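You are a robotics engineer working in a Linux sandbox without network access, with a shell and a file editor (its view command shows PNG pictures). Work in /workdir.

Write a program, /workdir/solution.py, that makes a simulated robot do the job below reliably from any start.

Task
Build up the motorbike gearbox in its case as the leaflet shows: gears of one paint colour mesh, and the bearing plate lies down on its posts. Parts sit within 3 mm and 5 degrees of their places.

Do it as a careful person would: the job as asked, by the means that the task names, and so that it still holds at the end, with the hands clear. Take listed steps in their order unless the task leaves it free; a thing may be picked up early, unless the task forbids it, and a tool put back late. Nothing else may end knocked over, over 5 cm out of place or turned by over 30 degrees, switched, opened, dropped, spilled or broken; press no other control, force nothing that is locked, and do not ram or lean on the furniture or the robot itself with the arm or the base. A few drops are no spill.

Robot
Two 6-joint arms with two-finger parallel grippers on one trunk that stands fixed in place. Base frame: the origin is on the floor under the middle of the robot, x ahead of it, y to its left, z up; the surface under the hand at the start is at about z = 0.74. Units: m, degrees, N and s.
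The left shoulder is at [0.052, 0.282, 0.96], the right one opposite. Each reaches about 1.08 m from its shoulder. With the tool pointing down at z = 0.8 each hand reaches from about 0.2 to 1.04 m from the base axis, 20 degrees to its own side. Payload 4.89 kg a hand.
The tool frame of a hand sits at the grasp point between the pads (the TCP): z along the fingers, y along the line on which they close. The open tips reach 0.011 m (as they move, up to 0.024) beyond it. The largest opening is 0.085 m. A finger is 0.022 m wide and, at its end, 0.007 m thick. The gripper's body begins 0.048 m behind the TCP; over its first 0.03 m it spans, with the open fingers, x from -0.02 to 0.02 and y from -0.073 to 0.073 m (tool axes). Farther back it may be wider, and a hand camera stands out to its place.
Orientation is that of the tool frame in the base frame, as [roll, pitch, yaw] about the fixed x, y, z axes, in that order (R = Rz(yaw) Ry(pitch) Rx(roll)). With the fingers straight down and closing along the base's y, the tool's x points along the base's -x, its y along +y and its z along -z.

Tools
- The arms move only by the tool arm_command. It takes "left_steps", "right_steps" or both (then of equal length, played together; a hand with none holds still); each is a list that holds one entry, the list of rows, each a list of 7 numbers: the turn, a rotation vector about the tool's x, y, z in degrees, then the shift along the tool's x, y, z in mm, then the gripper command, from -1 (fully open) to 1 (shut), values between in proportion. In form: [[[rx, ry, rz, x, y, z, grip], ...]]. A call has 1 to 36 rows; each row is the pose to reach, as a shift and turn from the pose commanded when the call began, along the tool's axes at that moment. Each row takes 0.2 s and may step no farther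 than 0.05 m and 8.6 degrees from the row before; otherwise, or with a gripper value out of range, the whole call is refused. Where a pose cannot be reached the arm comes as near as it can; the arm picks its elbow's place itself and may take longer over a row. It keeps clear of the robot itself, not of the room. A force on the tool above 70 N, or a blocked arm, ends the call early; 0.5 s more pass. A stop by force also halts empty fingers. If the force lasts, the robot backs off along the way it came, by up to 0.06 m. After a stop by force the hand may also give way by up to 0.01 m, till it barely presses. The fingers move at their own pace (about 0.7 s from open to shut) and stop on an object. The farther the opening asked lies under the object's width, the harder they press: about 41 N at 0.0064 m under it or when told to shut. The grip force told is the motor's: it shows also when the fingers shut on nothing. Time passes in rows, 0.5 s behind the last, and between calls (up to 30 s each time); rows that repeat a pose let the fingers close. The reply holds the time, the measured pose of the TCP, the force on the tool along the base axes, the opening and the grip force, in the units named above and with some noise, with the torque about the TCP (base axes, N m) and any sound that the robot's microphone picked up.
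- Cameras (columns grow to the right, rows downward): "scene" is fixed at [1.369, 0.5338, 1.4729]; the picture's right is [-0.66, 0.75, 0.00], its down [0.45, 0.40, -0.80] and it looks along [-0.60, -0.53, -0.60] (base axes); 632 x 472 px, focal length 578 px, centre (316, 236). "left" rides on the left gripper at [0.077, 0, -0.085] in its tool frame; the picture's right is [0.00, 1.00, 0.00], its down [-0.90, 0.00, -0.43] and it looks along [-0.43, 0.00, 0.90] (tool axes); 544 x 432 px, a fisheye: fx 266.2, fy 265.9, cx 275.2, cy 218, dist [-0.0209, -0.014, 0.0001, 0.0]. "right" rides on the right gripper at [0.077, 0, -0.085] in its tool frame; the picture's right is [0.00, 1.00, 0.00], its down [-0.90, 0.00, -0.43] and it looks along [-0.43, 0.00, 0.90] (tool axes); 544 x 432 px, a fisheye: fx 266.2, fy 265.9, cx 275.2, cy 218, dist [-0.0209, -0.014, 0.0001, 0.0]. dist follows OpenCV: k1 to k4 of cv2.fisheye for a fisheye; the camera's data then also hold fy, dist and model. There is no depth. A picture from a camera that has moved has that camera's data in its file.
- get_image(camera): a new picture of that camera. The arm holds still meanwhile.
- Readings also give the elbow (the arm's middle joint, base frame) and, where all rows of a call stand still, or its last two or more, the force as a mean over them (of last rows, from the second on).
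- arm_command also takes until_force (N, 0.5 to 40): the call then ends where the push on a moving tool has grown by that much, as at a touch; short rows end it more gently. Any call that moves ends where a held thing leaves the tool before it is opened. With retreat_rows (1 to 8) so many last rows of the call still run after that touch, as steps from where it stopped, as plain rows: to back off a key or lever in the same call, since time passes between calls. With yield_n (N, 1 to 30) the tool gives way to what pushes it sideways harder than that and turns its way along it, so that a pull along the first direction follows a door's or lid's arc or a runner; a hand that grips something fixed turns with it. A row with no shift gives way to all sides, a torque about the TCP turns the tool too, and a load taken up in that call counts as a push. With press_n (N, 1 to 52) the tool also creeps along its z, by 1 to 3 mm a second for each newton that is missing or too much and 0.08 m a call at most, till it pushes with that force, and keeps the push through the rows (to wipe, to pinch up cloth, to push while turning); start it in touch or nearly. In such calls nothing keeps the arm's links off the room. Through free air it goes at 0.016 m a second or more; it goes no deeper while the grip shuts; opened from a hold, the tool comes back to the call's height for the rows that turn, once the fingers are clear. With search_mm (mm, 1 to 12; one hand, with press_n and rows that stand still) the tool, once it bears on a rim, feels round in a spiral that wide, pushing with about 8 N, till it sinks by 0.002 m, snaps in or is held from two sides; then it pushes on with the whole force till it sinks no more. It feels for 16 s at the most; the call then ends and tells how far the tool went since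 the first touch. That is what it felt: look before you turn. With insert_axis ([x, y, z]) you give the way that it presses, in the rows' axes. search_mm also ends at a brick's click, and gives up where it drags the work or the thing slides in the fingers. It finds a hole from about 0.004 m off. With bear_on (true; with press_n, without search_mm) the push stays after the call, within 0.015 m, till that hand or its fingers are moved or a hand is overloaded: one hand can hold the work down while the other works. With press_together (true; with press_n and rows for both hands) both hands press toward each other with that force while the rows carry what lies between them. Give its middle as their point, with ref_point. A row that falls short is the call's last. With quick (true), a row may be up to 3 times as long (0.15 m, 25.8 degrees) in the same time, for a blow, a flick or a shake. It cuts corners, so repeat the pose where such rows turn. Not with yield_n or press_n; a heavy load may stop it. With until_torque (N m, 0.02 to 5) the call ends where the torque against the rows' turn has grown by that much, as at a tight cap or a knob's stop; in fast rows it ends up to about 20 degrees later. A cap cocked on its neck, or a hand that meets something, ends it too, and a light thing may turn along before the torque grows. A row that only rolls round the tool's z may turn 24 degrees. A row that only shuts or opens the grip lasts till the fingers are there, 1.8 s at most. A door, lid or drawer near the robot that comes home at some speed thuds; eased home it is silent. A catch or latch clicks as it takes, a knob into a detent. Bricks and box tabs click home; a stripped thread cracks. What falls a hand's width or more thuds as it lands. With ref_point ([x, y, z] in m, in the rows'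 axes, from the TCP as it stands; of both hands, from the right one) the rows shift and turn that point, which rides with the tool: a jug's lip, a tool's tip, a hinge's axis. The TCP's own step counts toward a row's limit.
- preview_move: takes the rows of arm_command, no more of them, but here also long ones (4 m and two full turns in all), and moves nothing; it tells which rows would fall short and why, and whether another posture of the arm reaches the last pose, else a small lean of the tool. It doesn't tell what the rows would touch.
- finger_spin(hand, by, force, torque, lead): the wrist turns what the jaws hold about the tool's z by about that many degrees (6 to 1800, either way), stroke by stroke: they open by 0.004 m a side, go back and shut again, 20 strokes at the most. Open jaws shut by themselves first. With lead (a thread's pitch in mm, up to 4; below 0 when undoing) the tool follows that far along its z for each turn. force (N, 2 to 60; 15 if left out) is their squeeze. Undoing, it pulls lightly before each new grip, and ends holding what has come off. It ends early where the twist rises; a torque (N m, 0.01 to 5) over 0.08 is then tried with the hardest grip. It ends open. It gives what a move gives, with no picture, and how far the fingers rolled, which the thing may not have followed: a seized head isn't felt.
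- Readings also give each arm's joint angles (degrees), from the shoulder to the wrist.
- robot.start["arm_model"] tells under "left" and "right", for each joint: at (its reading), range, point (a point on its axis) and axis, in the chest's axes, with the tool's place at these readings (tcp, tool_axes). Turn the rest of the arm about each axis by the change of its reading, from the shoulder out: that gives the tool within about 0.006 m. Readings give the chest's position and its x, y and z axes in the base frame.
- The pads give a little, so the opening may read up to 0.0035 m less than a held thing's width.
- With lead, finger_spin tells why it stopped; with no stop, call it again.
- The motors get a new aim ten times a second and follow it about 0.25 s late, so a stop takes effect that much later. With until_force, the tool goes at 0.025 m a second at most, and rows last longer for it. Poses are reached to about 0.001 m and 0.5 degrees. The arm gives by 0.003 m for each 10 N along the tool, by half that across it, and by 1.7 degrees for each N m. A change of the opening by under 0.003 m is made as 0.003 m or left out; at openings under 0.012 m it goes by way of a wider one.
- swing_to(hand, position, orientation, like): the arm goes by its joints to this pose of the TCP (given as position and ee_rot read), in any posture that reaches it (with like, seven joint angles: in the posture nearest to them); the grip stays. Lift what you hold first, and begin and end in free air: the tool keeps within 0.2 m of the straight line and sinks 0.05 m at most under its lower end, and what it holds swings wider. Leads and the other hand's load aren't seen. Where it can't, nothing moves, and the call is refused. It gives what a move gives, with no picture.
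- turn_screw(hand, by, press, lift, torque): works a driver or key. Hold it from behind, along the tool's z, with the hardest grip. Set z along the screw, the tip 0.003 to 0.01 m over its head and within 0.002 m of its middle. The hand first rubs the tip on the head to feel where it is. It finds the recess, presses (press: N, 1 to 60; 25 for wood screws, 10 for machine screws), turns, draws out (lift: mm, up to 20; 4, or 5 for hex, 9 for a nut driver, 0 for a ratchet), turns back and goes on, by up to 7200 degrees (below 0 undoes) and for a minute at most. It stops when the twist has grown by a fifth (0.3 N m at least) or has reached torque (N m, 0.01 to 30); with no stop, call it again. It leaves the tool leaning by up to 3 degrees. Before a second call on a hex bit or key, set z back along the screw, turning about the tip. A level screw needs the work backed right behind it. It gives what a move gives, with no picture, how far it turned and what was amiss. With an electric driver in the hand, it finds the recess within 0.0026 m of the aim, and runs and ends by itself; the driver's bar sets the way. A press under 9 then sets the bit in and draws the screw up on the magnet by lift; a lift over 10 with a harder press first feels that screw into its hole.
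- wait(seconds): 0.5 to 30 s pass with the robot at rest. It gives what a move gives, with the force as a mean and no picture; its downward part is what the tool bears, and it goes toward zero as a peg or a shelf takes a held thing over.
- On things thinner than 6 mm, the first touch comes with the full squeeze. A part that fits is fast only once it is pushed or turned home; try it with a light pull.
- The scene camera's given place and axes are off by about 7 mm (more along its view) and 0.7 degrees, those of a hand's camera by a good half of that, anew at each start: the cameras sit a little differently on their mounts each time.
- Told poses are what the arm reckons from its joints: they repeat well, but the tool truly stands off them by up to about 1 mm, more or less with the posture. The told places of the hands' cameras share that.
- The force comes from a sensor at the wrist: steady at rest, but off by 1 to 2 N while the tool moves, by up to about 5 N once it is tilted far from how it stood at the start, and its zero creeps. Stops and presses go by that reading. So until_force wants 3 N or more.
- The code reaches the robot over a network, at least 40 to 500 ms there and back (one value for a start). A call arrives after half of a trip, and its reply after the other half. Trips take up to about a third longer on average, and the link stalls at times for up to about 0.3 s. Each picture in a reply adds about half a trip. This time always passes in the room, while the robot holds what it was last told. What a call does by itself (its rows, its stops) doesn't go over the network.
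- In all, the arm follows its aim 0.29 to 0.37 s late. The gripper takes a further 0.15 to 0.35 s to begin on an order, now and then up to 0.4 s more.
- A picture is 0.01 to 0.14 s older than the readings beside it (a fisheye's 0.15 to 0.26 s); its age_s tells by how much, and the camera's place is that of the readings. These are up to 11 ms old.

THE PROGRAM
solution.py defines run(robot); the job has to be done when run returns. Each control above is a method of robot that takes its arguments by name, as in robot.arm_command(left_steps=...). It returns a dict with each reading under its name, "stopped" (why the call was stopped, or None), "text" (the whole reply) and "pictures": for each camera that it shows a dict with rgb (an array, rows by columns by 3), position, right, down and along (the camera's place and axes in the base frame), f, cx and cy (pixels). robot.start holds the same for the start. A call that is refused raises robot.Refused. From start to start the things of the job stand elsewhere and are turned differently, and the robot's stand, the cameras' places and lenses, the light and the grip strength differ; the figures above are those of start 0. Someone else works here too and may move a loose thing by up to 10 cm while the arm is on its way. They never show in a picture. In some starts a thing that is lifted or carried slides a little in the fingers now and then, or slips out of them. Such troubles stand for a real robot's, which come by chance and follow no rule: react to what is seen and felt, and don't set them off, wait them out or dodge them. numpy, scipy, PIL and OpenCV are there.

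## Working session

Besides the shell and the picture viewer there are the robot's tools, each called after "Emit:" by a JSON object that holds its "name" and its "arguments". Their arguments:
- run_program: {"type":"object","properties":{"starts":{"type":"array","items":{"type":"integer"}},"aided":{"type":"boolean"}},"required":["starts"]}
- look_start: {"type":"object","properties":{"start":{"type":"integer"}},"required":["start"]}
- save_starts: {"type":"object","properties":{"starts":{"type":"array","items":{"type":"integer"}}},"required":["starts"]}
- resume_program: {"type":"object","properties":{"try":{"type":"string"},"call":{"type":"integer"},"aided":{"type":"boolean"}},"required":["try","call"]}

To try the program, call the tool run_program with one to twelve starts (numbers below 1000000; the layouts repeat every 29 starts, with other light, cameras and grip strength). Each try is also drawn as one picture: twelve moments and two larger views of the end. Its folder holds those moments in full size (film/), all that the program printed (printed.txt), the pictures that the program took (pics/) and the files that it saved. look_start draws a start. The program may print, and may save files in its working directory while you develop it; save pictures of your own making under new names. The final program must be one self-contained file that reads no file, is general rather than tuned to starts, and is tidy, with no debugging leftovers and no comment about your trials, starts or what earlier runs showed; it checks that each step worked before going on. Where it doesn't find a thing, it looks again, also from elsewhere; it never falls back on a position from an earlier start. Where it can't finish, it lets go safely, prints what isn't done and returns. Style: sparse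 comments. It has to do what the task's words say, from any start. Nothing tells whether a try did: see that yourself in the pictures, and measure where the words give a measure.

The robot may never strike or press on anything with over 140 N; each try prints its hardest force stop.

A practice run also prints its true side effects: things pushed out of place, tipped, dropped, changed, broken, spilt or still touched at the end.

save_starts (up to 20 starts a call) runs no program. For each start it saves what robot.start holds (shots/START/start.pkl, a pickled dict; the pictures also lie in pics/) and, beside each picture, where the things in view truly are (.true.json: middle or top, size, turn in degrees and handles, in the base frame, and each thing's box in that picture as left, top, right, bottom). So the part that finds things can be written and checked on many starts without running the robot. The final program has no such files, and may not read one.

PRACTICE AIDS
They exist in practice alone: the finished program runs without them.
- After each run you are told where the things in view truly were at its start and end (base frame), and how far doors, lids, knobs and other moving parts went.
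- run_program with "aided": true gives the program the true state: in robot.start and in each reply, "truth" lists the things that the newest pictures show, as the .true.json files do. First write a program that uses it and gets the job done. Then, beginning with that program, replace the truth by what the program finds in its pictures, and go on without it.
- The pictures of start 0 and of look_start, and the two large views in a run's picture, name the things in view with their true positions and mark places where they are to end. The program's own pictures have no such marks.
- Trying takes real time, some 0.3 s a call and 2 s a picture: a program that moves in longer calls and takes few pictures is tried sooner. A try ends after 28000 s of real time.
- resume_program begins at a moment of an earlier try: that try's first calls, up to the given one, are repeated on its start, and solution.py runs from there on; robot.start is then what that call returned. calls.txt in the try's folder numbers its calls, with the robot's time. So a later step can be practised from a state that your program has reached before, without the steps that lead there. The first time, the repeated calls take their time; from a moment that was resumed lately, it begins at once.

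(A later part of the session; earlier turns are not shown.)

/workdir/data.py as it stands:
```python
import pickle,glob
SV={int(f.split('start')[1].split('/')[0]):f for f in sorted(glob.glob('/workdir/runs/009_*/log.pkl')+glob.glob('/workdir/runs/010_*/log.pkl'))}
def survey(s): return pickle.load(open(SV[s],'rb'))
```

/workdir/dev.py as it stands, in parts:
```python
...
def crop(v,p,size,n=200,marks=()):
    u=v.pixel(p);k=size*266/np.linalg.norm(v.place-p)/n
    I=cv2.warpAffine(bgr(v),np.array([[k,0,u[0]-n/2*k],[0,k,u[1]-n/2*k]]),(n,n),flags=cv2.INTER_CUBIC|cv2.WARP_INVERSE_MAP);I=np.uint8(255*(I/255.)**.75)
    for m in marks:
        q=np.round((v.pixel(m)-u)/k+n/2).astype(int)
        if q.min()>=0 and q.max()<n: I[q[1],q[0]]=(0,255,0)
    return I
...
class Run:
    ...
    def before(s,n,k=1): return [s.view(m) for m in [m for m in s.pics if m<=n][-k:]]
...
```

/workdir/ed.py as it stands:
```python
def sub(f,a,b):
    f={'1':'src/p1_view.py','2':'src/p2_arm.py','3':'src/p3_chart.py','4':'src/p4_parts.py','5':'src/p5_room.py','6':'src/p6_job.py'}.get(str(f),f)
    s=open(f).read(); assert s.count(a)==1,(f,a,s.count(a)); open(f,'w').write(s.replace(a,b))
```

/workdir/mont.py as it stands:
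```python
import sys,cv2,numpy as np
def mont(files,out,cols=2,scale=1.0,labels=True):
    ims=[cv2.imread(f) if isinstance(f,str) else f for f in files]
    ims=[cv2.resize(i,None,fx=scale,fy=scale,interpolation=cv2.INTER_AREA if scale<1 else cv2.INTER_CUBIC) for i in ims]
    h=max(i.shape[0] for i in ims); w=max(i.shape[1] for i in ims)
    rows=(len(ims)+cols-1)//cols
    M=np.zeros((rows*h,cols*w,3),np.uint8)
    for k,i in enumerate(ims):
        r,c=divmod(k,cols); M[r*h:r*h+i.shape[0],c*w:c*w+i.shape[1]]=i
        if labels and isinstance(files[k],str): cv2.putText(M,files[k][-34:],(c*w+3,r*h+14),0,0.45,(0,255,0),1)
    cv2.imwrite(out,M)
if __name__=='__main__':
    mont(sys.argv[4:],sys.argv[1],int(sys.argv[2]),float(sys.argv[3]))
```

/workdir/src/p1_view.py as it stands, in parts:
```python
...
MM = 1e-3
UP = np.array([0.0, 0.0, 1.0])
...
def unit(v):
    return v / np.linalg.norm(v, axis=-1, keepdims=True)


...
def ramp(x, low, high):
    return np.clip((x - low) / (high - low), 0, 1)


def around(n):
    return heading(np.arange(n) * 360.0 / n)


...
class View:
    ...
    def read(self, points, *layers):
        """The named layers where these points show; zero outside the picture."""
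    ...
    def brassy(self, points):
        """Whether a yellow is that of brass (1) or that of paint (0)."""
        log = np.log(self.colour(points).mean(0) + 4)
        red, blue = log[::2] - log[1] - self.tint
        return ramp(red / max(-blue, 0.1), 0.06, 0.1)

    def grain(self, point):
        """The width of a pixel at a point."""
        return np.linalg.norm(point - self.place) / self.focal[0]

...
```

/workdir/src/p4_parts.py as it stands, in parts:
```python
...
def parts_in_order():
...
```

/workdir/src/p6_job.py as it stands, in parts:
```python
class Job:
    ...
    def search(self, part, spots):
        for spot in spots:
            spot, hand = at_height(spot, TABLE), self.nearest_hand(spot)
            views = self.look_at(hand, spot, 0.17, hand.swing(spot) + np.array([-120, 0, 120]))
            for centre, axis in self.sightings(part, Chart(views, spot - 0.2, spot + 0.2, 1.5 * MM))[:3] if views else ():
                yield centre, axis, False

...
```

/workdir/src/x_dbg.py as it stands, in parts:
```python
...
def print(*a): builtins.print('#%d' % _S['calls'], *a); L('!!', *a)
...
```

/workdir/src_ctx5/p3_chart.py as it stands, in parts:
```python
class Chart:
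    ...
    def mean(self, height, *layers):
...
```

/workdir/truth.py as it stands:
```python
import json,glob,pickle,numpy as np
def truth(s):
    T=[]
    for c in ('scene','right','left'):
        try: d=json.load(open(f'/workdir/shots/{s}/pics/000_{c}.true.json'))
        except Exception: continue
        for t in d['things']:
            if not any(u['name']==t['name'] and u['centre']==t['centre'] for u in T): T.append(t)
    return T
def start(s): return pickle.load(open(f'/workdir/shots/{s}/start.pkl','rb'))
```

```bash
cd /workdir && cat src/p5_room.py src/p5b_fall.py src/x_dbg.py dev.py t15.py ed.py
```

```text
def block(start, end, radius, top):
    """Something solid up to a height, within a radius of a level line."""
    return np.array([*start[:2], *end[:2], radius, top])


def from_line(points, start, end):
    run, offset = end - start, points - start
    share = np.clip((offset * run).sum(-1) / ((run * run).sum(-1) + 1e-12), 0, 1)
    return np.linalg.norm(offset - share[..., None] * run, axis=-1)


def covered(points, blocks, margin):
    inside = np.zeros(points.shape[:-1], bool)
    for b in blocks:
        inside |= from_line(points[..., :2], b[:2], b[2:4]) < b[4] + margin
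    return inside


class Clutter:
    """Whatever else stands about: the places, level by level, through which no picture shows the bench."""
    LEVELS = np.array([0.0, 0.015, 0.03, 0.06, 0.1, 0.15])

    def __init__(self, chart, case):
        self.chart, solid = chart, []
        for height in self.LEVELS[:-1]:
            clear, bench, green = chart.stack(height, 'bench', 'green')
            solid.append((clear.sum(0) > 2.5) & ((bench + green).max(0) < 0.5))
        self.solid = np.logical_and.accumulate(solid) & ~ndimage.binary_dilation(case.holds(chart.points), iterations=5)
        self.forget([])

    def forget(self, blocks):
        self.solid &= ~covered(self.chart.points, blocks, 0.01)
        self.solid[:, 0, 0] = True
        self.reach = np.array([ndimage.distance_transform_edt(~level) - 1 for level in self.solid]) * self.chart.step

    def distance(self, points):
        cells = np.int32(np.round((points[:, :2] - self.chart.points[0, 0, :2]) / self.chart.step))
        inside = np.clip(cells, 0, np.subtract(self.solid.shape[1:], 1))
        level = self.reach[:, inside[:, 0], inside[:, 1]] + apart(cells, inside) * self.chart.step
        return np.hypot(np.maximum(level, 0), np.maximum(points[:, 2] - TABLE - self.LEVELS[1:, None], 0)).min(0)


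class Room:
    """What stands on the bench, and the ways past it."""

    def __init__(self, leaflets, blocks, clutter):
        self.leaflets, self.blocks, self.clutter = leaflets, blocks, clutter

    def ways_out(self, hand, part, poses, gap):
        """From poses that hold a part: up till it is free, then back along the fingers; and the room on each way."""
        tops = [b[5] - part.centre[2] + part.height / 2 for b in self.blocks if covered(part.centre, [b], 0)]
        poses = hand.unwound(poses)
        lifted = shifted(poses, (max(tops, default=0) + 8 * MM) * UP)
        ways = np.stack([poses, lifted, backed(lifted, 0.03)], 1)
        return ways, self.clearance(hand, ways.reshape(-1, 5), gap).reshape(-1, 3).min(1)

    def distance(self, centres, radii):
        """How far each ball is from all that stands about; far ones count as 0.04 m."""
        radii = np.broadcast_to(radii, centres.shape[:-1])
        free = np.full(radii.shape, 0.04)
        top, heel = LEAFLET_TOP[::2], LEAFLET_HEEL[::2]
        for stand in self.leaflets:
            q = turned(centres - at_height(stand, TABLE), -stand[2])
            near = (abs(q[..., 1]) < 0.32) & (abs(q[..., 0] + 0.1) < 0.21) & (q[..., 2] < 0.37)
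            x, y, z = q[near].T
            side = np.minimum(from_line(np.c_[x, z], np.zeros(2), top), from_line(np.c_[x, z], heel, top))
            side[(x < z / top[1] * top[0]) & (x > heel[0] + z / top[1] * (top[0] - heel[0]))] = 0
            gap = np.hypot(side, np.maximum(abs(y) - LEAFLET_HALF, 0)) - radii[near] - 5 * MM
            free[near] = np.minimum(free[near], gap)
        low = centres[..., 2] - radii < TABLE + 0.18
        points, reach, least = centres[low], radii[low], free[low]
        if self.clutter:
            least = np.minimum(least, self.clutter.distance(points) - reach)
        for b in self.blocks:
            span = apart(b[:2], b[2:4]) / 2 + b[4] + 0.04
            near = (points[:, 2] - reach < b[5] + 0.04) & (abs(points[:, 0] - (b[0] + b[2]) / 2) - reach < span)
            near &= abs(points[:, 1] - (b[1] + b[3]) / 2) - reach < span
            if near.any():
                level, above = from_line(points[near, :2], b[:2], b[2:4]) - b[4], points[near, 2] - b[5]
                gap = np.where((level > 0) & (above > 0), np.hypot(level, above), np.maximum(level, above))
                least[near] = np.minimum(least[near], gap - reach[near])
        free[low] = least
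        return free

    def clearance(self, hand, poses, gap, load=(), slack=0):
        """The least room round arm, hand and load in each pose; negative also where it can't be reached."""
        reached, arm, arm_radii = hand.shape(poses, slack)
        balls, poses = np.vstack([hand_balls(gap), *load]), poses[reached]
        centres = np.concatenate([poses[:, None, :3] + balls[:, :3] @ tool_axes(poses).swapaxes(1, 2), arm[reached]], 1)
        radii = np.r_[balls[:, 3], arm_radii]
        over_bench = centres[..., 2] - radii - TABLE
        over_bench[:, :24] = over_bench[:, len(balls) - len(load):len(balls)] = 1
        room = np.full(len(reached), -1.0)
        room[reached] = np.minimum(self.distance(centres, radii), over_bench).min(1)
        return room

    def route(self, hand, start, goal, gap, load=()):
        """Poses to pass on straight lines, the goal last; None if no way is found."""
        ends, random = np.array([start, goal]), np.random.default_rng(0)
        tight = self.clearance(hand, ends, gap, load, 1)
        drawn_in = make_pose(ends[:, :3] - 0.15 * unit(ends[:, :3] - hand.base) + 0.05 * UP, ends[:, 3])

        def length(a, b):
            return np.linalg.norm((a - b) * (1, 1, 1, 0.001, 0.002), axis=-1)

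        def roomy(poses):
            needed = (np.maximum(tight, -0.01) - 1.5 * MM + 0.1 * length(poses[:, None], ends)).min(1)
            return self.clearance(hand, poses, gap, load, 1) > np.minimum(needed, margin)

        for count, margin in ((40, 0.022), (150, 0.014), (300, 0.006)):
            nodes = start + np.clip(random.uniform(-0.6, 1.6, (count, 1)), 0, 1) * (goal - start)
            nodes += random.normal(size=(count, 5)) * (0.15, 0.15, 0, 20, 25) * random.random((count, 1)) ** 2
            nodes[:, 2] += random.random(count) * (TABLE + 0.42 - nodes[:, 2])
            nodes = np.vstack([shifted(ends, 0.04 * UP), shifted(ends, 0.1 * UP), backed(ends, 0.06), drawn_in, nodes])
            nodes = np.vstack([ends, nodes[roomy(nodes)]])
            queue, done = [(0.0, 0.0, [0])], set()
            for _ in range(12 * count):
                while queue and queue[0][2][-1] in done:
                    heapq.heappop(queue)
                if not queue:
                    break
                _, cost, path = heapq.heappop(queue)
                if len(path) > 1 and not roomy(between(*nodes[path[-2:]], 0.012, 5.0)).all():
                    continue
                if path[-1] == 1:
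                    return list(nodes[path[1:]])
                done.add(path[-1])
                costs = cost + length(nodes, nodes[path[-1]]) + 0.05
                for k, guess in enumerate(costs + 1.3 * length(nodes, goal)):
                    if k not in done:
                        heapq.heappush(queue, (guess, costs[k], path + [k]))
        return None


def fill_hull(image, pixels, value):
    cv2.fillConvexPoly(image, cv2.convexHull(np.int32(pixels * 16)), value, shift=4)


def ray_heights(view, blocks):
    """For each pixel, the height at which its ray meets one of the blocks."""
    heights = np.zeros_like(view.layers['grey'])
    for z, b in itertools.product(TABLE + np.arange(2, 112, 2) * MM, blocks):
        if z < b[5] + MM:
            rims = view.pixel([at_height(p, z) + around(12) * b[4] for p in np.linspace(b[:2], b[2:4], 5)])
            for k in range(4):
                fill_hull(heights, np.vstack(rims[k:k + 2]), z)
    return heights


class Change:
    """What pictures show that earlier ones from the same poses did not, apart from the parts that are known."""

    def __init__(self, pairs, case, fixed, known):
        self.views, self.case = [view for view, _ in pairs], case
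        for view, earlier in pairs:
            pixels = np.dstack(np.indices(view.layers['grey'].shape)[::-1])
            points = view.place + view.ray(pixels) * (view.place[2] - TABLE)
            clear = view.layers['clear'] * earlier.read(points, 'clear') > 250
            step = np.subtract(*(np.log(cv2.GaussianBlur(v.colour(points), (0, 0), 0.8) + 12) for v in (view, earlier)))
            step -= np.median(step[clear], 0)
            step = cv2.medianBlur(abs(step.mean(2) + 0.1) - 0.1 + 3 * step.std(2), 3)
            new = ramp(step / np.clip(ndimage.maximum_filter(cv2.blur(step, (5, 5)), 13), 0.5, 1.4), 0.15, 0.45)
            bench = np.maximum(view.layers['bench'], view.layers['green']) / 255 * ~case.holds(view.onto(pixels, TABLE))
            clear &= ndimage.maximum_filter(ray_heights(view, known), 5) == 0
            gain = (new * (1 - bench) - (1 - new) * (1 + bench)) * clear
            view.layers.update(gain=np.float32(gain), hidden=ray_heights(view, fixed))

    def blobs(self, size):
        """Where several pictures agree on something new, the plainest first."""
        chart = Chart(self.views, self.case.middle - 0.45, self.case.middle + 0.45, 4 * MM)
        levels, votes = np.arange(6, 125, 8) * MM, []
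        for height in levels:
            _, gain, hidden = chart.stack(height, 'gain', 'hidden')
            votes.append(ndimage.gaussian_filter(np.maximum((gain * (hidden < TABLE + height)).sum(0) - 1, 0), size / 0.016))
        peaks = chart.peaks(np.max(votes, 0), levels[np.argmax(votes, 0)], 0.2, size)
        return [place + height * UP for _, place, height in peaks]

    @staticmethod
    def gains(views, pieces, grow=0):
        """The gain of each pixel that shows these pieces, or of those in a band round them."""
        gains = [[]]
        for view in views:
            pixels = view.pixel(pieces)
            low, high = np.int32(np.maximum([pixels.min((0, 1)) - 5, pixels.max((0, 1)) + 6], 0))
            gain, hidden = (view.layers[name][low[1]:high[1], low[0]:high[0]] for name in ('gain', 'hidden'))
            if gain.size:
                mask = np.zeros(gain.shape, np.uint8)
                for piece in pixels:
                    fill_hull(mask, piece - low, 1)
                if grow:
                    mask = cv2.dilate(mask, None, iterations=grow) - cv2.dilate(mask, None)
                gains.append(gain[(mask > 0) & (gain != 0) & (hidden < pieces[..., 2].mean() + 2 * MM)])
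        return np.concatenate(gains)

    def fit(self, part, centre):
        """(likeness, centre, axis) of the part laid over what is new at a place."""
        shape, floor = part.pieces(), TABLE + self.case.floors(centre)[-1]
        views = [view for view in self.views if view.read(centre + around(8) * 0.01, 'gain').any()]
        views = sorted(views, key=lambda view: view.grain(centre))[:8]

        def posed(state):
            pieces = state[:3] + shape @ Rotation.from_rotvec(state[3:]).as_matrix().T
            return pieces, max(floor - pieces[..., 2].min(), 0)

        def score(state):
            pieces, sunk = posed(state)
            return self.gains(views, pieces).sum() - 10 * (sunk / MM) ** 2

        steps = np.r_[np.full(3, 5 * MM), np.full(3, 0.25)]
        starts = [np.r_[centre + posed(np.r_[centre, turn])[1] * UP, turn] for turn in part.turns()]
        state = max((climb(score, start, steps) for start in starts), key=lambda found: found[1])[0]
        state = climb(score, state, steps)[0]
        inside, outside = (self.gains(views, posed(state)[0], grow) > 0 for grow in (0, 4))
        axis = Rotation.from_rotvec(state[3:]).apply(UP)
        likeness = inside.sum() / (inside.size + 50) - outside.sum() / (outside.size + 1)
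        body = np.linspace(state[:3], posed(state)[0].reshape(-1, 3), 5)[2:4]
        paint = max([view.read(body, part.paint).mean() for view in views], default=0)
        return likeness * ramp(paint, 0.1, 0.3), state[:3], axis * np.sign(axis[2])


# ---- debug tail ----
import pickle, time as _t, builtins
np.set_printoptions(precision=1, suppress=True, linewidth=220, legacy='1.25')
_CAP = 1100
_F = open('dbg.txt', 'w'); _A = open('all.txt', 'w'); _S = dict(calls=0, t=0, truth=None, log=[], job=None, t0=_t.time())
def L(*a): builtins.print('%d %.0fs' % (_S['calls'], _S['t']), *a, file=_F, flush=True)
def print(*a): builtins.print('#%d' % _S['calls'], *a); L('!!', *a)
_N = {'first': 'white', 'second': 'yellow', 'third': 'red', 'fourth': 'blue'}
def _true(name, near):
    T = [t for t in _S['truth'] or [] if ' '.join(_N.get(w, w) for w in t['name'].split()) == name]
    if not T: return '-'
    t = min(T, key=lambda t: np.linalg.norm(t['centre'] - near)); return 'true%s tilt %s yaw %s' % ((t['centre'] - near) * 1e3, t['tilt'], t['yaw'])
def _p(p): return np.r_[p[:3] * 1e3, p[3:]]
class _R:
    def __init__(s, r): s.r, s.start, s.Refused = r, r.start, r.Refused
    def __getattr__(s, n):
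        def f(**k):
            if _S['calls'] > _CAP: raise SystemExit('call cap')
            r = getattr(s.r, n)(**k); _S['calls'] += 1; _S['t'] = r.get('time_s', _S['t'])
            if n == 'get_image':
                _S['truth'] = (r.get('truth') or []) + [t for t in _S['truth'] or [] if t['name'] not in [u['name'] for u in r.get('truth') or []]]; p = dict(r['pictures'][k['camera']]); p['rgb'] = cv2.imencode('.png', p['rgb'])[1]
                _S['log'].append((_S['calls'], k['camera'], p, r.get('truth')))
            elif 'press_n' in k or (r['stopped'] and 'as was asked' not in r['stopped']):
                h = 'left' if 'left_steps' in k else 'right'
                L('   ', {a: b for a, b in k.items() if 'steps' not in a}, np.array(r[h + '_position']) * 1e3, r[h + '_contact_force'], r[h + '_finger_gap'], (r['stopped'] or '')[:170], *[l[:200] for l in r['text'].split('\n') if l.startswith(('heard', 'search'))])
            if n == 'arm_command':
                h = 'left' if 'left_steps' in k else 'right'; w = k[h + '_steps'][0]
                builtins.print(_S['calls'], h[0], len(w), np.array(w[-1]), *[f'{a}={b}' for a, b in k.items() if 'steps' not in a], '->', np.array(r[h + '_position']) * 1e3, r[h + '_ee_rot'], r[h + '_contact_force'], r[h + '_finger_gap'], (r['stopped'] or '')[:110], *[l[:150] for l in r['text'].split('\n') if l.startswith(('heard', 'search', 'sound'))], file=_A, flush=True)
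            return r
        return f
def _wrap(cls, name, after):
    f = cls.__dict__[name]
    def g(s, *a, **k):
        r = f(s, *a, **k); after(s, r, *a); return r
    setattr(cls, name, g)
for _c in (Part, Ring, Rod, Plate):
    if 'inspect' in _c.__dict__: _wrap(_c, 'inspect', lambda s, r, *a: L('inspect', s.name, '%.2f' % r[0], r[1] * 1e3, r[2].round(2).tolist(), _true(s.name, r[1])))
    if 'slide' in _c.__dict__: _wrap(_c, 'slide', lambda s, r, v, c, *a: L('  slide', np.asarray(r) * 1e3 if r is not None else r, _true(s.name, c)))
_wrap(Job, 'take', lambda s, r, h, w, p, o: L('  took', h.name, _p(w[0]), 'gap %.1f' % (h.gap * 1e3), 'hold', h.hold.centre * 1e3))
_wrap(Change, 'fit', lambda s, r, p, c: L('  fit', p.name, '%.2f' % r[0], r[1] * 1e3, r[2].round(2).tolist(), _true(p.name, r[1])))
_wrap(Job, 'lower', lambda s, r, h, p, q: L('  lowered', _p(h.pose - q)))
_wrap(Job, 'press_home', lambda s, r, *a: L('  felt %.1f' % (r * 1e3)))
_wrap(Job, 'set_down', lambda s, r, h, *a: L('  set down', _p(h.pose)))
_wrap(Job, 'take_stock', lambda s, r, *a: L('stock; missing:', [p.name for p in s.parts if p.centre is None], s.case.middle * 1e3, '%.1f' % s.case.angle))
_wrap(Job, '__init__', lambda s, r, *a: _S.update(job=s))
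_run = run
def run(robot):
    try: _run(_R(robot))
    finally:
        j = _S['job']; L('end; real %.0f s, cpu %.0f' % (_t.time() - _S['t0'], _t.process_time()))
        pickle.dump(dict(pics=_S['log'], start=robot.start, mount={h.name: h.mount for h in j.hands}, tint={h.name: h.tint for h in j.hands},
                         cases={h.name: h.case and (h.case.middle, h.case.angle) for h in j.hands}, leaf=j.leaflets), open('log.pkl', 'wb'))
import glob,time,sys
for f in sorted(glob.glob('/workdir/src/p*.py')): exec(compile(open(f).read(),f,'exec'))
from data import *
from truth import *
from mont import mont
np.set_printoptions(precision=3,suppress=True,linewidth=200)
def views(s): return [View(p) for n,p in survey(s) if n!='scene']
def bgr(v): return np.ascontiguousarray(v.picture['rgb'][:,:,::-1])
def orthomap(V,low=(.2,-.95),high=(1.25,.95),step=.002,h=0):
    ch=Chart(V,low,high,step);I=[]
    for v in V:
        v.r,v.g,v.b=np.moveaxis(v.picture['rgb'],-1,0)
    c,b,g,r,be=ch.stack(h,'b','g','r','bench')
    w=c*(be+.02)**3; I=np.stack([(x*w).sum(0)/((w*c).sum(0)+1e-12) for x in(b,g,r)],-1).clip(0,255).astype(np.uint8)
    return I,lambda p:np.int32(np.round((np.asarray(p)[...,:2]-low)/step)[...,::-1])
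def handviews(s):
    L=survey(s); return {h:[View(p) for n,p in L if n==h] for h in HANDS}
def scene(s):
    M,c,B=pickle.load(open('/workdir/sv.pkl','rb'))[s];H=handviews(s)
    return [v.remount(M[h]) for h in HANDS for v in H[h]],Case(*c),B
class Fake:
    def __init__(s): s.start=start(0)
def hands():
    r=Fake();R=dict(r.start);return [Hand(r,n,R) for n in HANDS]
NAME={'first':'white','second':'yellow','third':'red','fourth':'blue'}
def myname(n): w=n.split(); return ' '.join([NAME.get(w[0],w[0])]+w[1:])
def short(n): return ''.join(w[:2] for w in n.split())
def crop(v,p,size,n=200,marks=()):
    u=v.pixel(p);k=size*266/np.linalg.norm(v.place-p)/n
    I=cv2.warpAffine(bgr(v),np.array([[k,0,u[0]-n/2*k],[0,k,u[1]-n/2*k]]),(n,n),flags=cv2.INTER_CUBIC|cv2.WARP_INVERSE_MAP);I=np.uint8(255*(I/255.)**.75)
    for m in marks:
        q=np.round((v.pixel(m)-u)/k+n/2).astype(int)
        if q.min()>=0 and q.max()<n: I[q[1],q[0]]=(0,255,0)
    return I
CAL={int(f.split('start')[1].split('/')[0]):f for f in sorted(glob.glob('/workdir/runs/016_*/log.pkl')+glob.glob('/workdir/cal/*start*/log.pkl'))}
def job(s):
    d=pickle.load(open(CAL[s],'rb'));j=Job(Fake());j.case=Case(*d['case']);j.leaflets=d['leaf'];j.fixed=j.case.blocks()
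    V=[]
    for h in j.hands:
        h.case=j.case;h.mount=d['mount'][h.name];P=[p for n,p in d['views'] if n==h.name];W=[View(p) for p in P[:6]];h.tint=np.median([v.tint for v in W],0)
        V+=[v.remount(h.mount) for v in W+[View(p,h.tint) for p in P[6:]]]
    return j,V
class Run:
    def __init__(s,name):
        s.d=d=pickle.load(open(glob.glob('/workdir/runs/'+name+'/log.pkl')[0],'rb'));s.pics={p[0]:p for p in d['pics']};s.case=Case(*d['cases']['right']);n=int(open(glob.glob('/workdir/runs/'+name+'/dbg.txt')[0]).read().split()[0]);s.n0=sum(p[0]<=n for p in d['pics'])
    def view(s,n):
        _,h,p,t=s.pics[n];v=View(dict(p,rgb=cv2.imdecode(p['rgb'],1)),s.d['tint'][h]).remount(s.d['mount'][h]).mask_leaflets(s.d['leaf']);v.truth=t;v.hand=h;v.n=n;return v
    def before(s,n,k=1): return [s.view(m) for m in [m for m in s.pics if m<=n][-k:]]
    def job(s):
        j=Job(Fake());d=s.d;j.case=s.case;j.leaflets=d['leaf'];j.fixed=j.case.blocks();V=[]
        for h in j.hands:
            h.case=Case(*d['cases'][h.name]);h.mount=d['mount'][h.name];h.tint=d['tint'][h.name]
            P=[d['start']['pictures'][h.name]]+[dict(p[2],rgb=cv2.imdecode(p[2]['rgb'],1)) for p in d['pics'][:s.n0] if p[1]==h.name]
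            V+=[View(p,None if k<6 else h.tint).remount(h.mount) for k,p in enumerate(P)]
        return j,V
def layout(n):
    G=sorted(f for f in glob.glob('/workdir/runs/*_start*/dbg.txt') if int(f.split('start')[1].split('/')[0])%29==n)
    if n in CAL: d=pickle.load(open(CAL[n],'rb'));return Case(*d['case']),pickle.load(open('/workdir/v/stock%d.pkl'%n,'rb'))[0]
    SV=pickle.load(open('/workdir/sv.pkl','rb'))
    if n in SV: return Case(*SV[n][1]),SV[n][2]
    B,C=pickle.load(open('/workdir/lay.pkl','rb'))[n];near=n in (0,2,3,5,6,7,10,11,12,16,18,20,21,22,23,25,27,28)
    c=Case(C[0][0],wrap(C[0][1]-90,180)+(90 if near else -90));b=min(B,key=lambda b:apart(b[0],c.place((0,.2,0))))
    b=np.r_[b[0],b[1]] if apart(b[0],c.place((0,.2,0)))<.12 else np.r_[c.place((0,.2,0))[:2],c.angle-90]
    return c,[b,np.r_[c.place((-.586,.192,0))[:2],c.angle-90],np.r_[c.place((.733,-.017,0))[:2],c.angle+90]]
"""replay of close inspections: t15.py NAME runs..."""
from dev import *
import re
o=[]
for f in sorted(sum([glob.glob('runs/%s_*/log.pkl'%p) for p in sys.argv[2:]],[])):
    name=f.split('/')[1];r=Run(name)
    for l in open('runs/%s/dbg.txt'%name):
        m=re.search(r'^(\d+) .*inspect (.*?) (\d\.\d\d) \[(.*?)\] \[(.*?)\] true\[(.*?)\]',l)
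        if not m or sys.argv[1] not in m[2]: continue
        c,e=(np.array(m[k].split(),float)*MM for k in (4,6))
        if np.linalg.norm(e)>.009: continue
        p=[p for p in parts_in_order() if p.name==m[2]][0];V=r.before(int(m[1]),1+isinstance(p,Rod))
        q,d,a=p.examine(V,c+e*(1,1,0)+heading(int(m[1])*77)*.0025,unit(np.array(eval(m[5]))));o.append('%s/%s %s>%.2f e%.1f>%.1f d%.1f'%(name[9:],m[1],m[3],q,apart(e,(0,0))*1e3,apart(d,c+e)*1e3,apart(d,c)*1e3))
print(*o,sep=' | ')
def sub(f,a,b):
    f={'1':'src/p1_view.py','2':'src/p2_arm.py','3':'src/p3_chart.py','4':'src/p4_parts.py','5':'src/p5_room.py','6':'src/p6_job.py'}.get(str(f),f)
    s=open(f).read(); assert s.count(a)==1,(f,a,s.count(a)); open(f,'w').write(s.replace(a,b))
```

```bash
cd /workdir && cat src/p3_chart.py; grep -n "yellow input" runs/029_start52/dbg.txt | cut -c1-220
```

```text
class Chart:
    """A grid on the bench, onto which several pictures are laid at chosen heights."""

    def __init__(self, views, low, high, step):
        self.views, self.step, self.known = views, step, {}
        x, y = np.meshgrid(*(np.arange(low[k], high[k], step) for k in (0, 1)), indexing='ij')
        self.points = np.float32(np.stack([x, y, np.full_like(x, TABLE)], -1))

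    def stack(self, height, *layers):
        """For 'clear' and each layer, its values by picture and cell."""
        seen = np.array([view.read(self.points + height * UP, 'clear', *layers) for view in self.views])
        seen[:, 1:] *= seen[:, :1]
        return seen.swapaxes(0, 1)

    def mean(self, height, *layers):
        if (height, layers) not in self.known:
            points = self.points + height * UP
            sums = np.zeros((len(layers) + 1, *points.shape[:2]))
            for view in self.views:
                clear, *values = view.read(points, 'clear', *layers)
                weight = clear / ((points - view.place) ** 2).sum(-1) ** 2
                sums += [weight] + [weight * value for value in values]
            self.known[height, layers] = sums[1:] / (sums[0] + 0.3)
        return self.known[height, layers]

    def sweep(self, terms, angles=(0,)):
        """Best score of a turning pattern, and its turn. terms: (map, points of the pattern, weight)."""
        reach = int(max(apart(points, (0, 0)).max() for _, points, _ in terms) / self.step) + 2
        best, turn = np.full(self.points.shape[:2], -9.0), np.zeros(self.points.shape[:2])
        for angle in angles:
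            score = 0
            for values, points, weight in terms:
                cells = np.int32(np.round(turned(points, angle)[:, :2] / self.step)) + reach
                kernel = np.zeros((2 * reach + 1,) * 2, np.float32)
                np.add.at(kernel, tuple(cells.T), weight / len(points))
                score = score + cv2.filter2D(np.float32(values), -1, kernel, borderType=cv2.BORDER_CONSTANT)
            turn[score > best] = angle
            best = np.maximum(best, score)
        return best, turn

    def peaks(self, score, turn, least, spacing):
        """(score, place, turn) of the local bests, the best first."""
        size = int(spacing / self.step) * 2 + 1
        cells = map(tuple, np.argwhere((score > least) & (score == ndimage.maximum_filter(score, size))))
        return sorted(((score[c], np.float64(self.points[c]), turn[c]) for c in cells), key=lambda p: -p[0])


def patch(xs, ys, zs=0.0):
    return np.stack(np.meshgrid(xs, ys, zs), -1).reshape(-1, 3)


def turned(points, angle):
    return points @ np.array([heading(angle), heading(angle + 90), UP])


def climb(score, start, steps):
    """The nearest best of a score, sought in steps of about this size."""
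    simplex = np.vstack([np.zeros(len(steps)), np.eye(len(steps))])
    found = minimize(lambda x: -score(start + x * steps), simplex[0], method='Nelder-Mead',
                     options={'initial_simplex': simplex, 'xatol': 0.03, 'fatol': 1e-3})
    return start + found.x * steps, -found.fun


def leaflet_fit(views, stand, inset):
    """How well the edges of a leaflet's stand (x, y, facing) show as paper against the bench."""
    t, edges = np.linspace(0.05, 0.95, 12)[:, None], []
    for side in heading([90, -90]):
        end = LEAFLET_HALF * side
        edges += [(end + t * LEAFLET_TOP, side), (end + t * LEAFLET_HEEL, side), (end * t, heading(0)),
                  (end * t + LEAFLET_TOP, unit(LEAFLET_TOP)), (end * t + LEAFLET_HEEL, heading(180))]
    inner, outer = (turned(np.vstack([p + way * inset * out for p, out in edges]), stand[2]) + at_height(stand, TABLE)
                    for way in (-1, 1))
    shown = sum(np.prod(v.read(inner, 'paper', 'clear') + v.read(outer, 'bench', 'clear'), 0) for v in views)
    return np.sqrt(shown + 0.1).mean() - np.sqrt(0.1)


def find_leaflets(views, work):
    """The leaflets on their stands, which face the work."""
    chart = Chart(views, (0.1, -1.15), (1.4, 1.15), 0.01)
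    across, depth, terms = np.arange(-0.2, 0.201, 0.01), np.arange(-0.18, 0, 0.01), []
    for height in (0.0, 0.08, 0.16, 0.24):
        clear, bench, paper = chart.stack(height, 'bench', 'paper')
        free, x = bench.max(0), height * LEAFLET_TOP[0] / LEAFLET_TOP[2]
        solid = paper.sum(0) / (clear.sum(0) + 0.2) - free
        if height:
            terms += [(solid, patch([x], across), 0.25), (free, patch([x + 0.02], across), 0.1)]
        else:
            terms += [(solid, patch(depth, [-0.2, 0.2]), 0.5), (solid, patch([-0.185, -0.01], across), 0.5),
                      (free, patch(depth, [-0.225, 0.225]), 0.5), (free, patch([-0.21, 0.015], across), 0.5)]
    stands = []
    for _, place, facing in chart.peaks(*chart.sweep(terms, np.arange(-180, 180, 3)), 1.45, 0.12):
        stand = np.array([*place[:2], facing])
        if (work - place) @ heading(facing) < LEAFLET_HEEL[0] / 2:
            stand += (*turned(LEAFLET_HEEL, facing)[:2], 180)
        if all(apart(stand, other) > 0.38 for other in stands):
            for inset in (0.012, 0.003):
                stand, fit = climb(lambda s: leaflet_fit(views, s, inset), stand, np.array([1, 1, 200]) * inset)
            if fit > 0.3:
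                stands.append(stand)
    return stands


def hole_map(view, centre, radius, reach, step=0.5 * MM):
    """How much each place within reach looks like a dark hole in a level face, and the places' offsets."""
    cells, rim = int(reach / step), int((radius + 2 * MM) / step)
    line = np.arange(-cells - rim, cells + rim + 1) * step
    offsets = patch(line, line).reshape(len(line), len(line), 3)
    distance = apart(offsets[cells:-cells, cells:-cells], (0, 0))
    pattern, mask = np.float32(np.clip((distance - radius) / MM, -1, 1)), np.float32(distance < radius + 2 * MM)
    match = cv2.matchTemplate(view.read(centre + offsets, 'grey'), pattern, cv2.TM_CCOEFF_NORMED, mask=mask)
    offsets = offsets[rim:-rim, rim:-rim]
    return np.clip(np.nan_to_num(match), 0, 1) * view.read(centre + offsets, 'clear'), offsets


def trace_ring(view, centre, radius, face=1, band=1.6 * MM):
    """Follows the round edge of a level face that lies outside (1) or inside (-1) it: centre, radius, scatter."""
    spokes, t = around(48), np.arange(-band, band * 1.01, band / 16)
    basis, weight = np.c_[spokes[:, :2], np.ones(48)], np.ones(48)
    for _ in range(3):
        points = centre + spokes[:, None] * (radius + face * t)[:, None]
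        colour, clear = view.colour(points), view.read(points, 'clear').min(1) + 1e-3
        unlike = np.linalg.norm(colour - np.median(colour[:, -5:], (0, 1)), axis=-1)
        fall = -ndimage.gaussian_filter1d(unlike, 3, order=1, mode='nearest')
        fall = np.maximum(fall - 0.5 * fall.max(1, keepdims=True), 0) + 1e-9
        edge = face * (fall * t).sum(1) / fall.sum(1)
        for _ in range(5):
            fit = np.linalg.lstsq(basis * (weight * clear)[:, None], edge * weight * clear, rcond=None)[0]
            miss = edge - basis @ fit
            weight = 1 / np.hypot(1, miss / (0.15 * MM))
        centre, radius = centre + (fit[0], fit[1], 0), radius + fit[2]
    return centre, radius, np.median(abs(miss)) + (clear.mean() < 0.6)


def find_hole(view, centre, radius, reach):
    match, offsets = hole_map(view, centre, radius, reach)
    best = np.unravel_index(match.argmax(), match.shape)
    if match[best] > 0.7:
        centre, found, scatter = trace_ring(view, centre + offsets[best], radius)
        if scatter < 0.22 * MM and abs(found - radius) < 1.2 * MM:
            return centre
    return None


class Case:
    """The case, by its five holes: post, drum's bearing, input bearing, output bearing, post."""

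    def __init__(self, middle, angle):
        self.middle, self.angle = at_height(middle, TABLE), angle
        self.holes = self.place(np.c_[HOLE_ROW, np.zeros(5), HOLE_TOP])

    def place(self, points):
        return self.middle + turned(np.array(points), self.angle)

    def local(self, points):
        return turned(points - self.middle, -self.angle)

    def holds(self, points):
        return (abs(self.local(points)[..., :2] - (0.004, 0)) < (0.104, 0.052)).all(-1)

    def floors(self, point):
        """The heights over the bench at which something may stand there."""
        beyond = (abs(self.local(point)[:2] - (0.004, 0)) - (0.112, 0.066)).max()
        return [12 * MM] if self.holds(point) else [6 * MM] * int(beyond < 0.004) + [0.0] * int(beyond > -0.002)

    def blocks(self):
        blocks = [block(hole, hole, radius * MM, hole[2]) for hole, radius in zip(self.holes, (10, 17, 17, 17, 10))]
        for half, top in (((0.101, 0.049, 0), 0.026), ((0.11, 0.064, 0), 0.006)):
            corners = self.place(np.sign(heading([45, 135, 225, 315])) * half + (0.004, 0, 0))
            blocks += [block(corners[k - 1], corners[k], 2 * MM, TABLE + top) for k in range(4)]
        return blocks

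    def match(self, view, reach):
        """How well the holes show together in a picture, and how far from where they should."""
        maps = [hole_map(view, hole, radius, reach) for hole, radius in zip(self.holes, HOLE_RADIUS)]
        match = sum(cv2.blur(ndimage.maximum_filter(m, 9), (5, 5)) ** 2 for m, _ in maps)
        best = np.unravel_index(match.argmax(), match.shape)
        return match[best], maps[0][1][best]


def find_case(views):
    chart = Chart(views, (0.25, -0.7), (1.2, 0.7), 0.004)
    green, grey, free = *chart.mean(0.006, 'green'), *chart.mean(0.02, 'plain'), chart.stack(0, 'bench')[1].max(0)
    along, across = np.arange(-0.096, 0.097, 0.004), np.arange(-0.04, 0.041, 0.004)
    terms = [(green, patch(along, [-0.057, -0.053, 0.053, 0.057]), 1.0), (grey, patch(along[1:-1], across), 0.5),
             (free, np.r_[patch(along, [-0.068, 0.068]), patch([-0.108, 0.108], across)], 0.5),
             (free, np.r_[patch(along, [-0.052, 0.052]), patch([-0.092, 0.092], across)], -0.5)]
    found = []
    for _, place, angle in chart.peaks(*chart.sweep(terms, np.arange(0, 180, 2)), 0.8, 0.1)[:2]:
        for case in (Case(place, angle), Case(place, angle + 180)):
            matches, shifts = zip(*sorted((case.match(view, 0.028) for view in views), key=lambda m: -m[0])[:3])
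            found.append((np.mean(matches), Case(place + np.median(shifts, 0), case.angle)))
    match, case = max(found, key=lambda f: f[0], default=(0, None))
    return case if match > 2.6 else None


def calibrate(views, case, mount):
    """Finds one camera's mount together with the case, from the holes as that camera shows them."""
    state, count = np.r_[mount, case.middle[:2] / MM, case.angle, 0], 0
    leeway = np.array([4, 4, 4, 0.5, 0.5, 0.5, 1e4, 1e4, 1e4, 0.5])

    def holes(state):
        for view in views:
            view.remount(state[:6])
        return Case(state[6:8] * MM, state[8]).holes + state[9] * MM * UP

    def misses(state):
        where = holes(state)
        off = [(view.pixel(where[k]) - pixel) / 0.3 for view, k, pixel in seen]
        return np.concatenate(off + [state / leeway])

    for reach in (0.025, 0.004):
        where, seen = holes(state), []
        for view in views:
            match, shift = Case(state[6:8] * MM, state[8]).match(view, reach)
            for k in range(5 if match > 1.8 else 0):
                centre = find_hole(view, where[k] + shift, HOLE_RADIUS[k], 0.003)
                if centre is not None and unit(view.place - centre)[2] > 0.7:
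                    seen.append((view, k, view.pixel(centre)))
        fit = least_squares(misses, state, loss='soft_l1')
        state, count = fit.x, int((abs(fit.fun[:-10]) < 3).sum()) // 2
    holes(state)
    return state[:6], Case(state[6:8] * MM, state[8]), count
37:216 460s inspect yellow input gear 0.46 [1011.  -171.3  746. ] [0.0, 0.0, 1.0] true[-0.  -0.7 -0. ] tilt 0 yaw 135.0
38:230 492s inspect yellow input gear 0.39 [1010.7 -171.   746. ] [0.0, 0.0, 1.0] true[ 0.3 -1.  -0. ] tilt 0 yaw 135.0
39:270 560s   fit yellow input gear 0.32 [751.6 131.  767.6] [-0.12, 0.76, 0.64] true[ 259.4 -303.   -21.6] tilt 0 yaw 135.0
40:432 1014s !! Stopped: the yellow input gear was not found.
41:434 1020s !! Not fitted: yellow input gear, red output gear, red input gear, blue input gear, blue output gear, thrust collar, thrust collar, case dowel, case dowel, selector drum, bearing plate.
```

```bash
cd /workdir && cp -r src src_ctx6 && cat > t18.py <<'E'
from dev import *
r=Run('029_start52');p=[p for p in parts_in_order() if p.name=='yellow input gear'][0]
c=np.array([1.011,-.172,.746]);I=[]
for v in r.before(216,1)+r.before(230,2):
    top=c+.006*UP;spokes=around(36);radii=np.arange(8*MM,p.width/2+8*MM,.25*MM)
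    paint,bench,green=np.array(v.read(top+spokes[:,None]*radii[:,None],'yellow','bench','green')).mean(1)
    print(v.n,unit(v.place-top),v.grain(top)*1e3,v.brassy(top+spokes*9.7*MM));print(paint[::2].round(2),bench[-1])
    I.append(crop(v,top,.07,300))
cv2.imwrite('v/a.png',np.hstack(I))
E
rm -f v/a.png; python3 t18.py
```

```text
216 [-0.725 -0.123  0.678] 0.6550335107174701 0.5798474851581926
[1.   1.   1.   1.   0.99 0.88 0.65 0.48 0.33 0.15 0.04 0.   0.   0.   0.   0.   0.   0.   0.   0.   0.   0.   0.01 0.02 0.01 0.01 0.02 0.03 0.03 0.03 0.02 0.01 0.   0.  ] 0.9546621
228 [-0.726  0.13   0.676] 0.6547933978396501 0.39973493023215184
[1.   0.99 0.97 0.9  0.78 0.6  0.4  0.27 0.1  0.01 0.   0.   0.   0.   0.   0.   0.   0.   0.   0.   0.   0.   0.01 0.01 0.01 0.02 0.03 0.04 0.04 0.03 0.02 0.01 0.   0.  ] 0.95761406
230 [-0.726 -0.12   0.678] 0.6545225336076752 0.437001710738399
[1.   1.   1.   0.98 0.9  0.74 0.6  0.5  0.38 0.24 0.09 0.01 0.   0.   0.   0.   0.   0.   0.   0.   0.   0.   0.01 0.02 0.03 0.03 0.04 0.04 0.03 0.02 0.01 0.   0.   0.  ] 0.9333263
```

View /workdir/v/a.png

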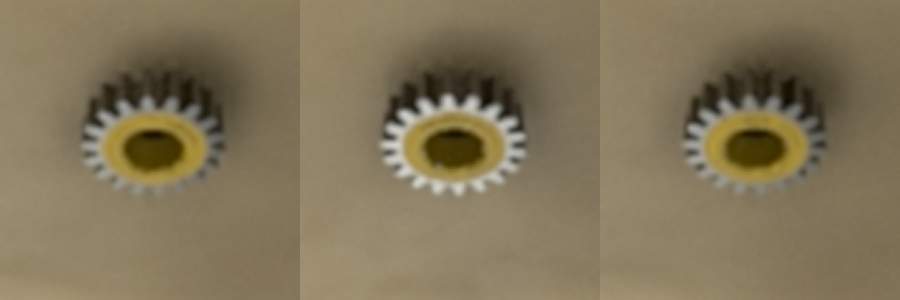

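```bash
cd /workdir && cat > t18.py <<'E'
from dev import *
import re
o={}
for f in sorted(glob.glob('runs/02[5689]_*/log.pkl')):
    name=f.split('/')[1];r=Run(name)
    for l in open('runs/%s/dbg.txt'%name):
        m=re.search(r'^(\d+) .*inspect (.*?) (\d\.\d\d) \[(.*?)\] \[(.*?)\] true\[(.*?)\]',l)
        if not m or m[2] not in ('yellow input gear','thrust collar'): continue
        c,e=(np.array(m[k].split(),float)*MM for k in (4,6))
        if np.linalg.norm(e)>.009: continue
        v=r.before(int(m[1]),1)[0];top=c+e+.0055*UP;s=around(36)
        o.setdefault(m[2],[]).append('%.2f/%.2f'%(v.brassy(top+s*.0097),v.read(top+s*.0142,'plain').mean()))
for k in o: print(k,*o[k])
E
python3 t18.py
```

```text
yellow input gear 0.00/0.41 0.00/0.29 0.00/0.36 0.00/0.33 0.00/0.86 0.00/0.48 0.00/0.31 0.00/0.34 0.00/0.07 0.00/0.13 0.00/0.24 0.00/0.11 0.00/0.20 0.00/0.15 0.00/0.20 0.00/0.13 0.00/0.22 0.00/0.19 0.00/0.13 0.00/0.20 0.00/0.20 0.00/0.33 0.00/0.27 0.00/0.34 0.00/0.43 0.00/0.30 0.00/0.38 0.00/0.19 0.00/0.31 0.00/0.37 0.00/0.32 0.56/0.68 0.46/0.66 0.00/0.17 0.00/0.31 0.00/0.48
thrust collar 1.00/0.00 1.00/0.00 1.00/0.00 1.00/0.00 1.00/0.00 1.00/0.00 1.00/0.00 1.00/0.00 1.00/0.00 1.00/0.00 1.00/0.00 1.00/0.00 1.00/0.00 1.00/0.00 1.00/0.00 1.00/0.00 1.00/0.00 1.00/0.00 1.00/0.00 1.00/0.00 1.00/0.00 1.00/0.00 1.00/0.00 1.00/0.00 1.00/0.00 1.00/0.00 1.00/0.00 1.00/0.00 1.00/0.00 1.00/0.00 0.41/0.00 1.00/0.00 1.00/0.00 1.00/0.00 1.00/0.00 1.00/0.00 1.00/0.00 1.00/0.00 1.00/0.00 1.00/0.00 1.00/0.00 0.42/0.00 0.50/0.00 1.00/0.00 0.61/0.00 0.00/0.00 0.00/0.00 0.00/0.00 1.00/0.00 1.00/0.00 1.00/0.00 1.00/0.00 1.00/0.00 1.00/0.00 1.00/0.00 1.00/0.00 1.00/0.00 1.00/0.00 1.00/0.00 1.00/0.00
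```

```bash
cd /workdir && python3 - <<'E'
from ed import sub
sub(4,"""            brass = np.mean([v.brassy(top + spokes * 9.7 * MM) for v in views])
""","""            toothless = [ramp(v.read(top + spokes * 14.2 * MM, 'plain').mean(), 0.08, 0.03) for v in views]
            brassy = [max(v.brassy(top + spokes * 9.7 * MM), 0.6 * (v.grain(top) < 0.7 * MM)) for v in views]
            brass = np.mean(np.multiply(toothless, brassy))
""")
sub(4,"3.5 * MM, (), 12, 0, 'steel', 0.5","3.5 * MM, (), 12, 0, 'steel', (0.5, 0.3)")
sub(4,"self.least_likeness = 0.33 if self.long else 0.46","self.least_likeness = (0.33, 0.3) if self.long else (0.46, 0.46)")
sub(6,"likeness > part.least_likeness","likeness > part.least_likeness[doubts]")
E
cat t16.py; python3 t15.py "yellow input" 028 029; python3 t15.py "collar" 026 028 029
```

```text
"""inventory replay on logged runs"""
from dev import *
for f in sorted(sum([glob.glob('runs/%s/log.pkl'%p) for p in sys.argv[1:]],[])):
    name=f.split('/')[1];r=Run(name);j,V=r.job();T=[];Q={}
    for n in list(r.pics)[:r.n0]:
        T+=[t for t in r.pics[n][3] or [] if not any(u['name']==t['name'] and apart(u['centre'],t['centre'])<.004 for u in T)]
    T=T or truth(int(name[9:])%29)
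    f0=Part.sightings
    def f(s,*a):
        o=f0(s,*a);Q[s]=o;return o
    Part.sightings=f;j.take_stock(V);Part.sightings=f0;o=[]
    for p in j.parts:
        C=[t['centre'] for t in T if myname(t['name'])==p.name];err=lambda c:min([np.linalg.norm(c-u) for u in C]+[1])
        if p.centre is None or err(p.centre)>.005: o.append('BAD %s %s'%(short(p.name),p.centre))
        if p.name=='case dowel' and p.hole==0 or o and short(p.name) in o[-1]: o.append(short(p.name)+':'+','.join('%.2f%s'%(q,'*'*int(err(c)<.005)) for q,c,a in Q[p][:5]))
    print(name,*o,flush=True)
31/274 0.91>0.91 e0.4>0.4 d0.0 | 39/201 0.91>0.91 e0.4>0.4 d0.0 | 40/235 0.91>0.91 e0.4>0.4 d0.0 | 40/248 0.91>0.91 e0.2>0.2 d0.0 | 45/325 0.91>0.91 e0.3>0.3 d0.0 | 50/214 0.91>0.91 e0.6>0.6 d0.1 | 57/214 0.91>0.91 e0.7>0.7 d0.0 | 40/239 0.91>0.91 e0.3>0.3 d0.0 | 40/251 0.91>0.91 e0.6>0.6 d0.0 | 45/214 0.91>0.91 e0.7>0.7 d0.0 | 50/530 0.91>0.91 e0.2>0.2 d0.0 | 52/216 0.46>0.82 e0.7>0.7 d0.0 | 52/230 0.39>0.82 e1.0>1.2 d0.2 | 54/228 0.70>0.44 e1.0>1.0 d0.0 | 54/240 0.91>0.91 e1.0>1.0 d0.0 | 57/192 0.91>0.91 e0.6>0.6 d0.0
29/382 0.84>0.99 e0.6>1.2 d1.5 | 29/403 0.59>0.59 e0.7>0.6 d0.0 | 31/284 0.93>1.00 e1.2>1.3 d2.0 | 31/302 0.93>0.93 e0.3>0.3 d0.0 | 32/289 0.72>0.93 e1.3>1.1 d1.4 | 32/308 0.70>0.57 e1.1>1.1 d0.0 | 32/321 0.84>0.84 e0.1>0.2 d0.1 | 34/328 0.84>0.99 e1.1>0.9 d1.3 | 34/350 0.84>0.84 e0.6>0.6 d0.0 | 34/362 0.84>0.84 e1.1>1.0 d0.0 | 36/325 0.93>0.93 e1.0>1.0 d1.6 | 36/344 0.93>0.93 e0.6>0.6 d0.0 | 36/357 0.84>0.84 e1.0>1.0 d0.0 | 50/314 0.72>0.99 e1.2>0.8 d2.0 | 50/334 0.84>0.93 e1.2>1.0 d0.3 | 31/364 0.93>0.97 e1.4>1.3 d2.3 | 31/385 0.84>0.84 e0.3>0.3 d0.0 | 39/334 0.93>0.93 e0.4>0.8 d0.6 | 39/352 0.84>0.84 e0.4>0.3 d0.3 | 40/83 0.99>0.99 e0.7>0.8 d0.1 | 40/370 0.99>0.99 e0.7>0.8 d0.2 | 40/385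 0.84>1.00 e1.3>1.0 d2.1 | 40/404 0.84>0.99 e0.1>1.5 d1.6 | 45/81 0.84>0.72 e0.1>0.1 d0.0 | 45/196 0.93>0.93 e1.1>1.1 d0.0 | 45/432 0.84>0.99 e0.3>1.2 d1.3 | 45/453 0.93>0.93 e0.2>0.2 d0.0 | 45/461 0.93>0.93 e0.3>0.2 d0.3 | 50/324 0.84>1.00 e0.9>0.8 d1.8 | 50/345 0.72>0.99 e1.4>0.8 d2.0 | 57/314 0.36>0.36 e0.8>0.9 d0.1 | 57/329 0.99>1.00 e1.1>1.3 d0.3 | 57/341 0.84>0.84 e0.8>0.8 d0.1 | 57/361 0.05>0.99 e4.8>1.1 d5.4 | 57/372 0.01>0.99 e5.3>0.9 d5.7 | 40/83 0.99>0.99 e0.8>0.8 d0.0 | 40/103 0.93>0.93 e0.7>0.7 d0.0 | 40/367 0.93>0.93 e0.8>0.8 d0.0 | 40/381 1.00>1.00 e1.0>1.0 d0.0 | 40/401 0.99>0.99 e1.6>1.6 d0.0 | 45/81 0.84>0.84 e0.8>0.8 d0.1 | 45/98 0.46>0.46 e0.3>0.3 d0.0 | 45/112 0.71>0.39 e0.6>0.9 d0.7 | 45/323 0.99>0.99 e1.1>1.1 d0.0 | 45/345 0.50>0.50 e0.5>0.5 d0.0 | 45/362 0.18>0.50 e0.4>0.4 d0.1 | 45/375 0.52>0.50 e0.2>0.4 d0.4 | 45/377 0.18>0.50 e0.8>0.8 d0.0 | 45/390 0.99>1.00 e0.4>0.5 d0.2 | 45/402 0.84>0.84 e0.4>0.4 d0.1 | 50/643 0.93>0.93 e0.5>0.5 d0.0 | 50/661 0.99>0.99 e1.0>1.0 d0.0 | 54/354 0.84>0.84 e1.4>1.4 d0.0 | 54/366 0.84>0.84 e1.0>1.0 d0.0 | 54/381 0.99>0.99 e2.1>2.1 d0.1 | 54/401 0.84>0.84 e1.2>1.3 d0.1 | 54/438 1.00>1.00 e2.1>2.1 d0.0 | 57/304 0.72>0.72 e1.1>1.1 d0.0 | 57/316 0.84>0.84 e1.1>1.1 d0.0 | 57/336 1.00>1.00 e1.1>1.1 d0.0
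```

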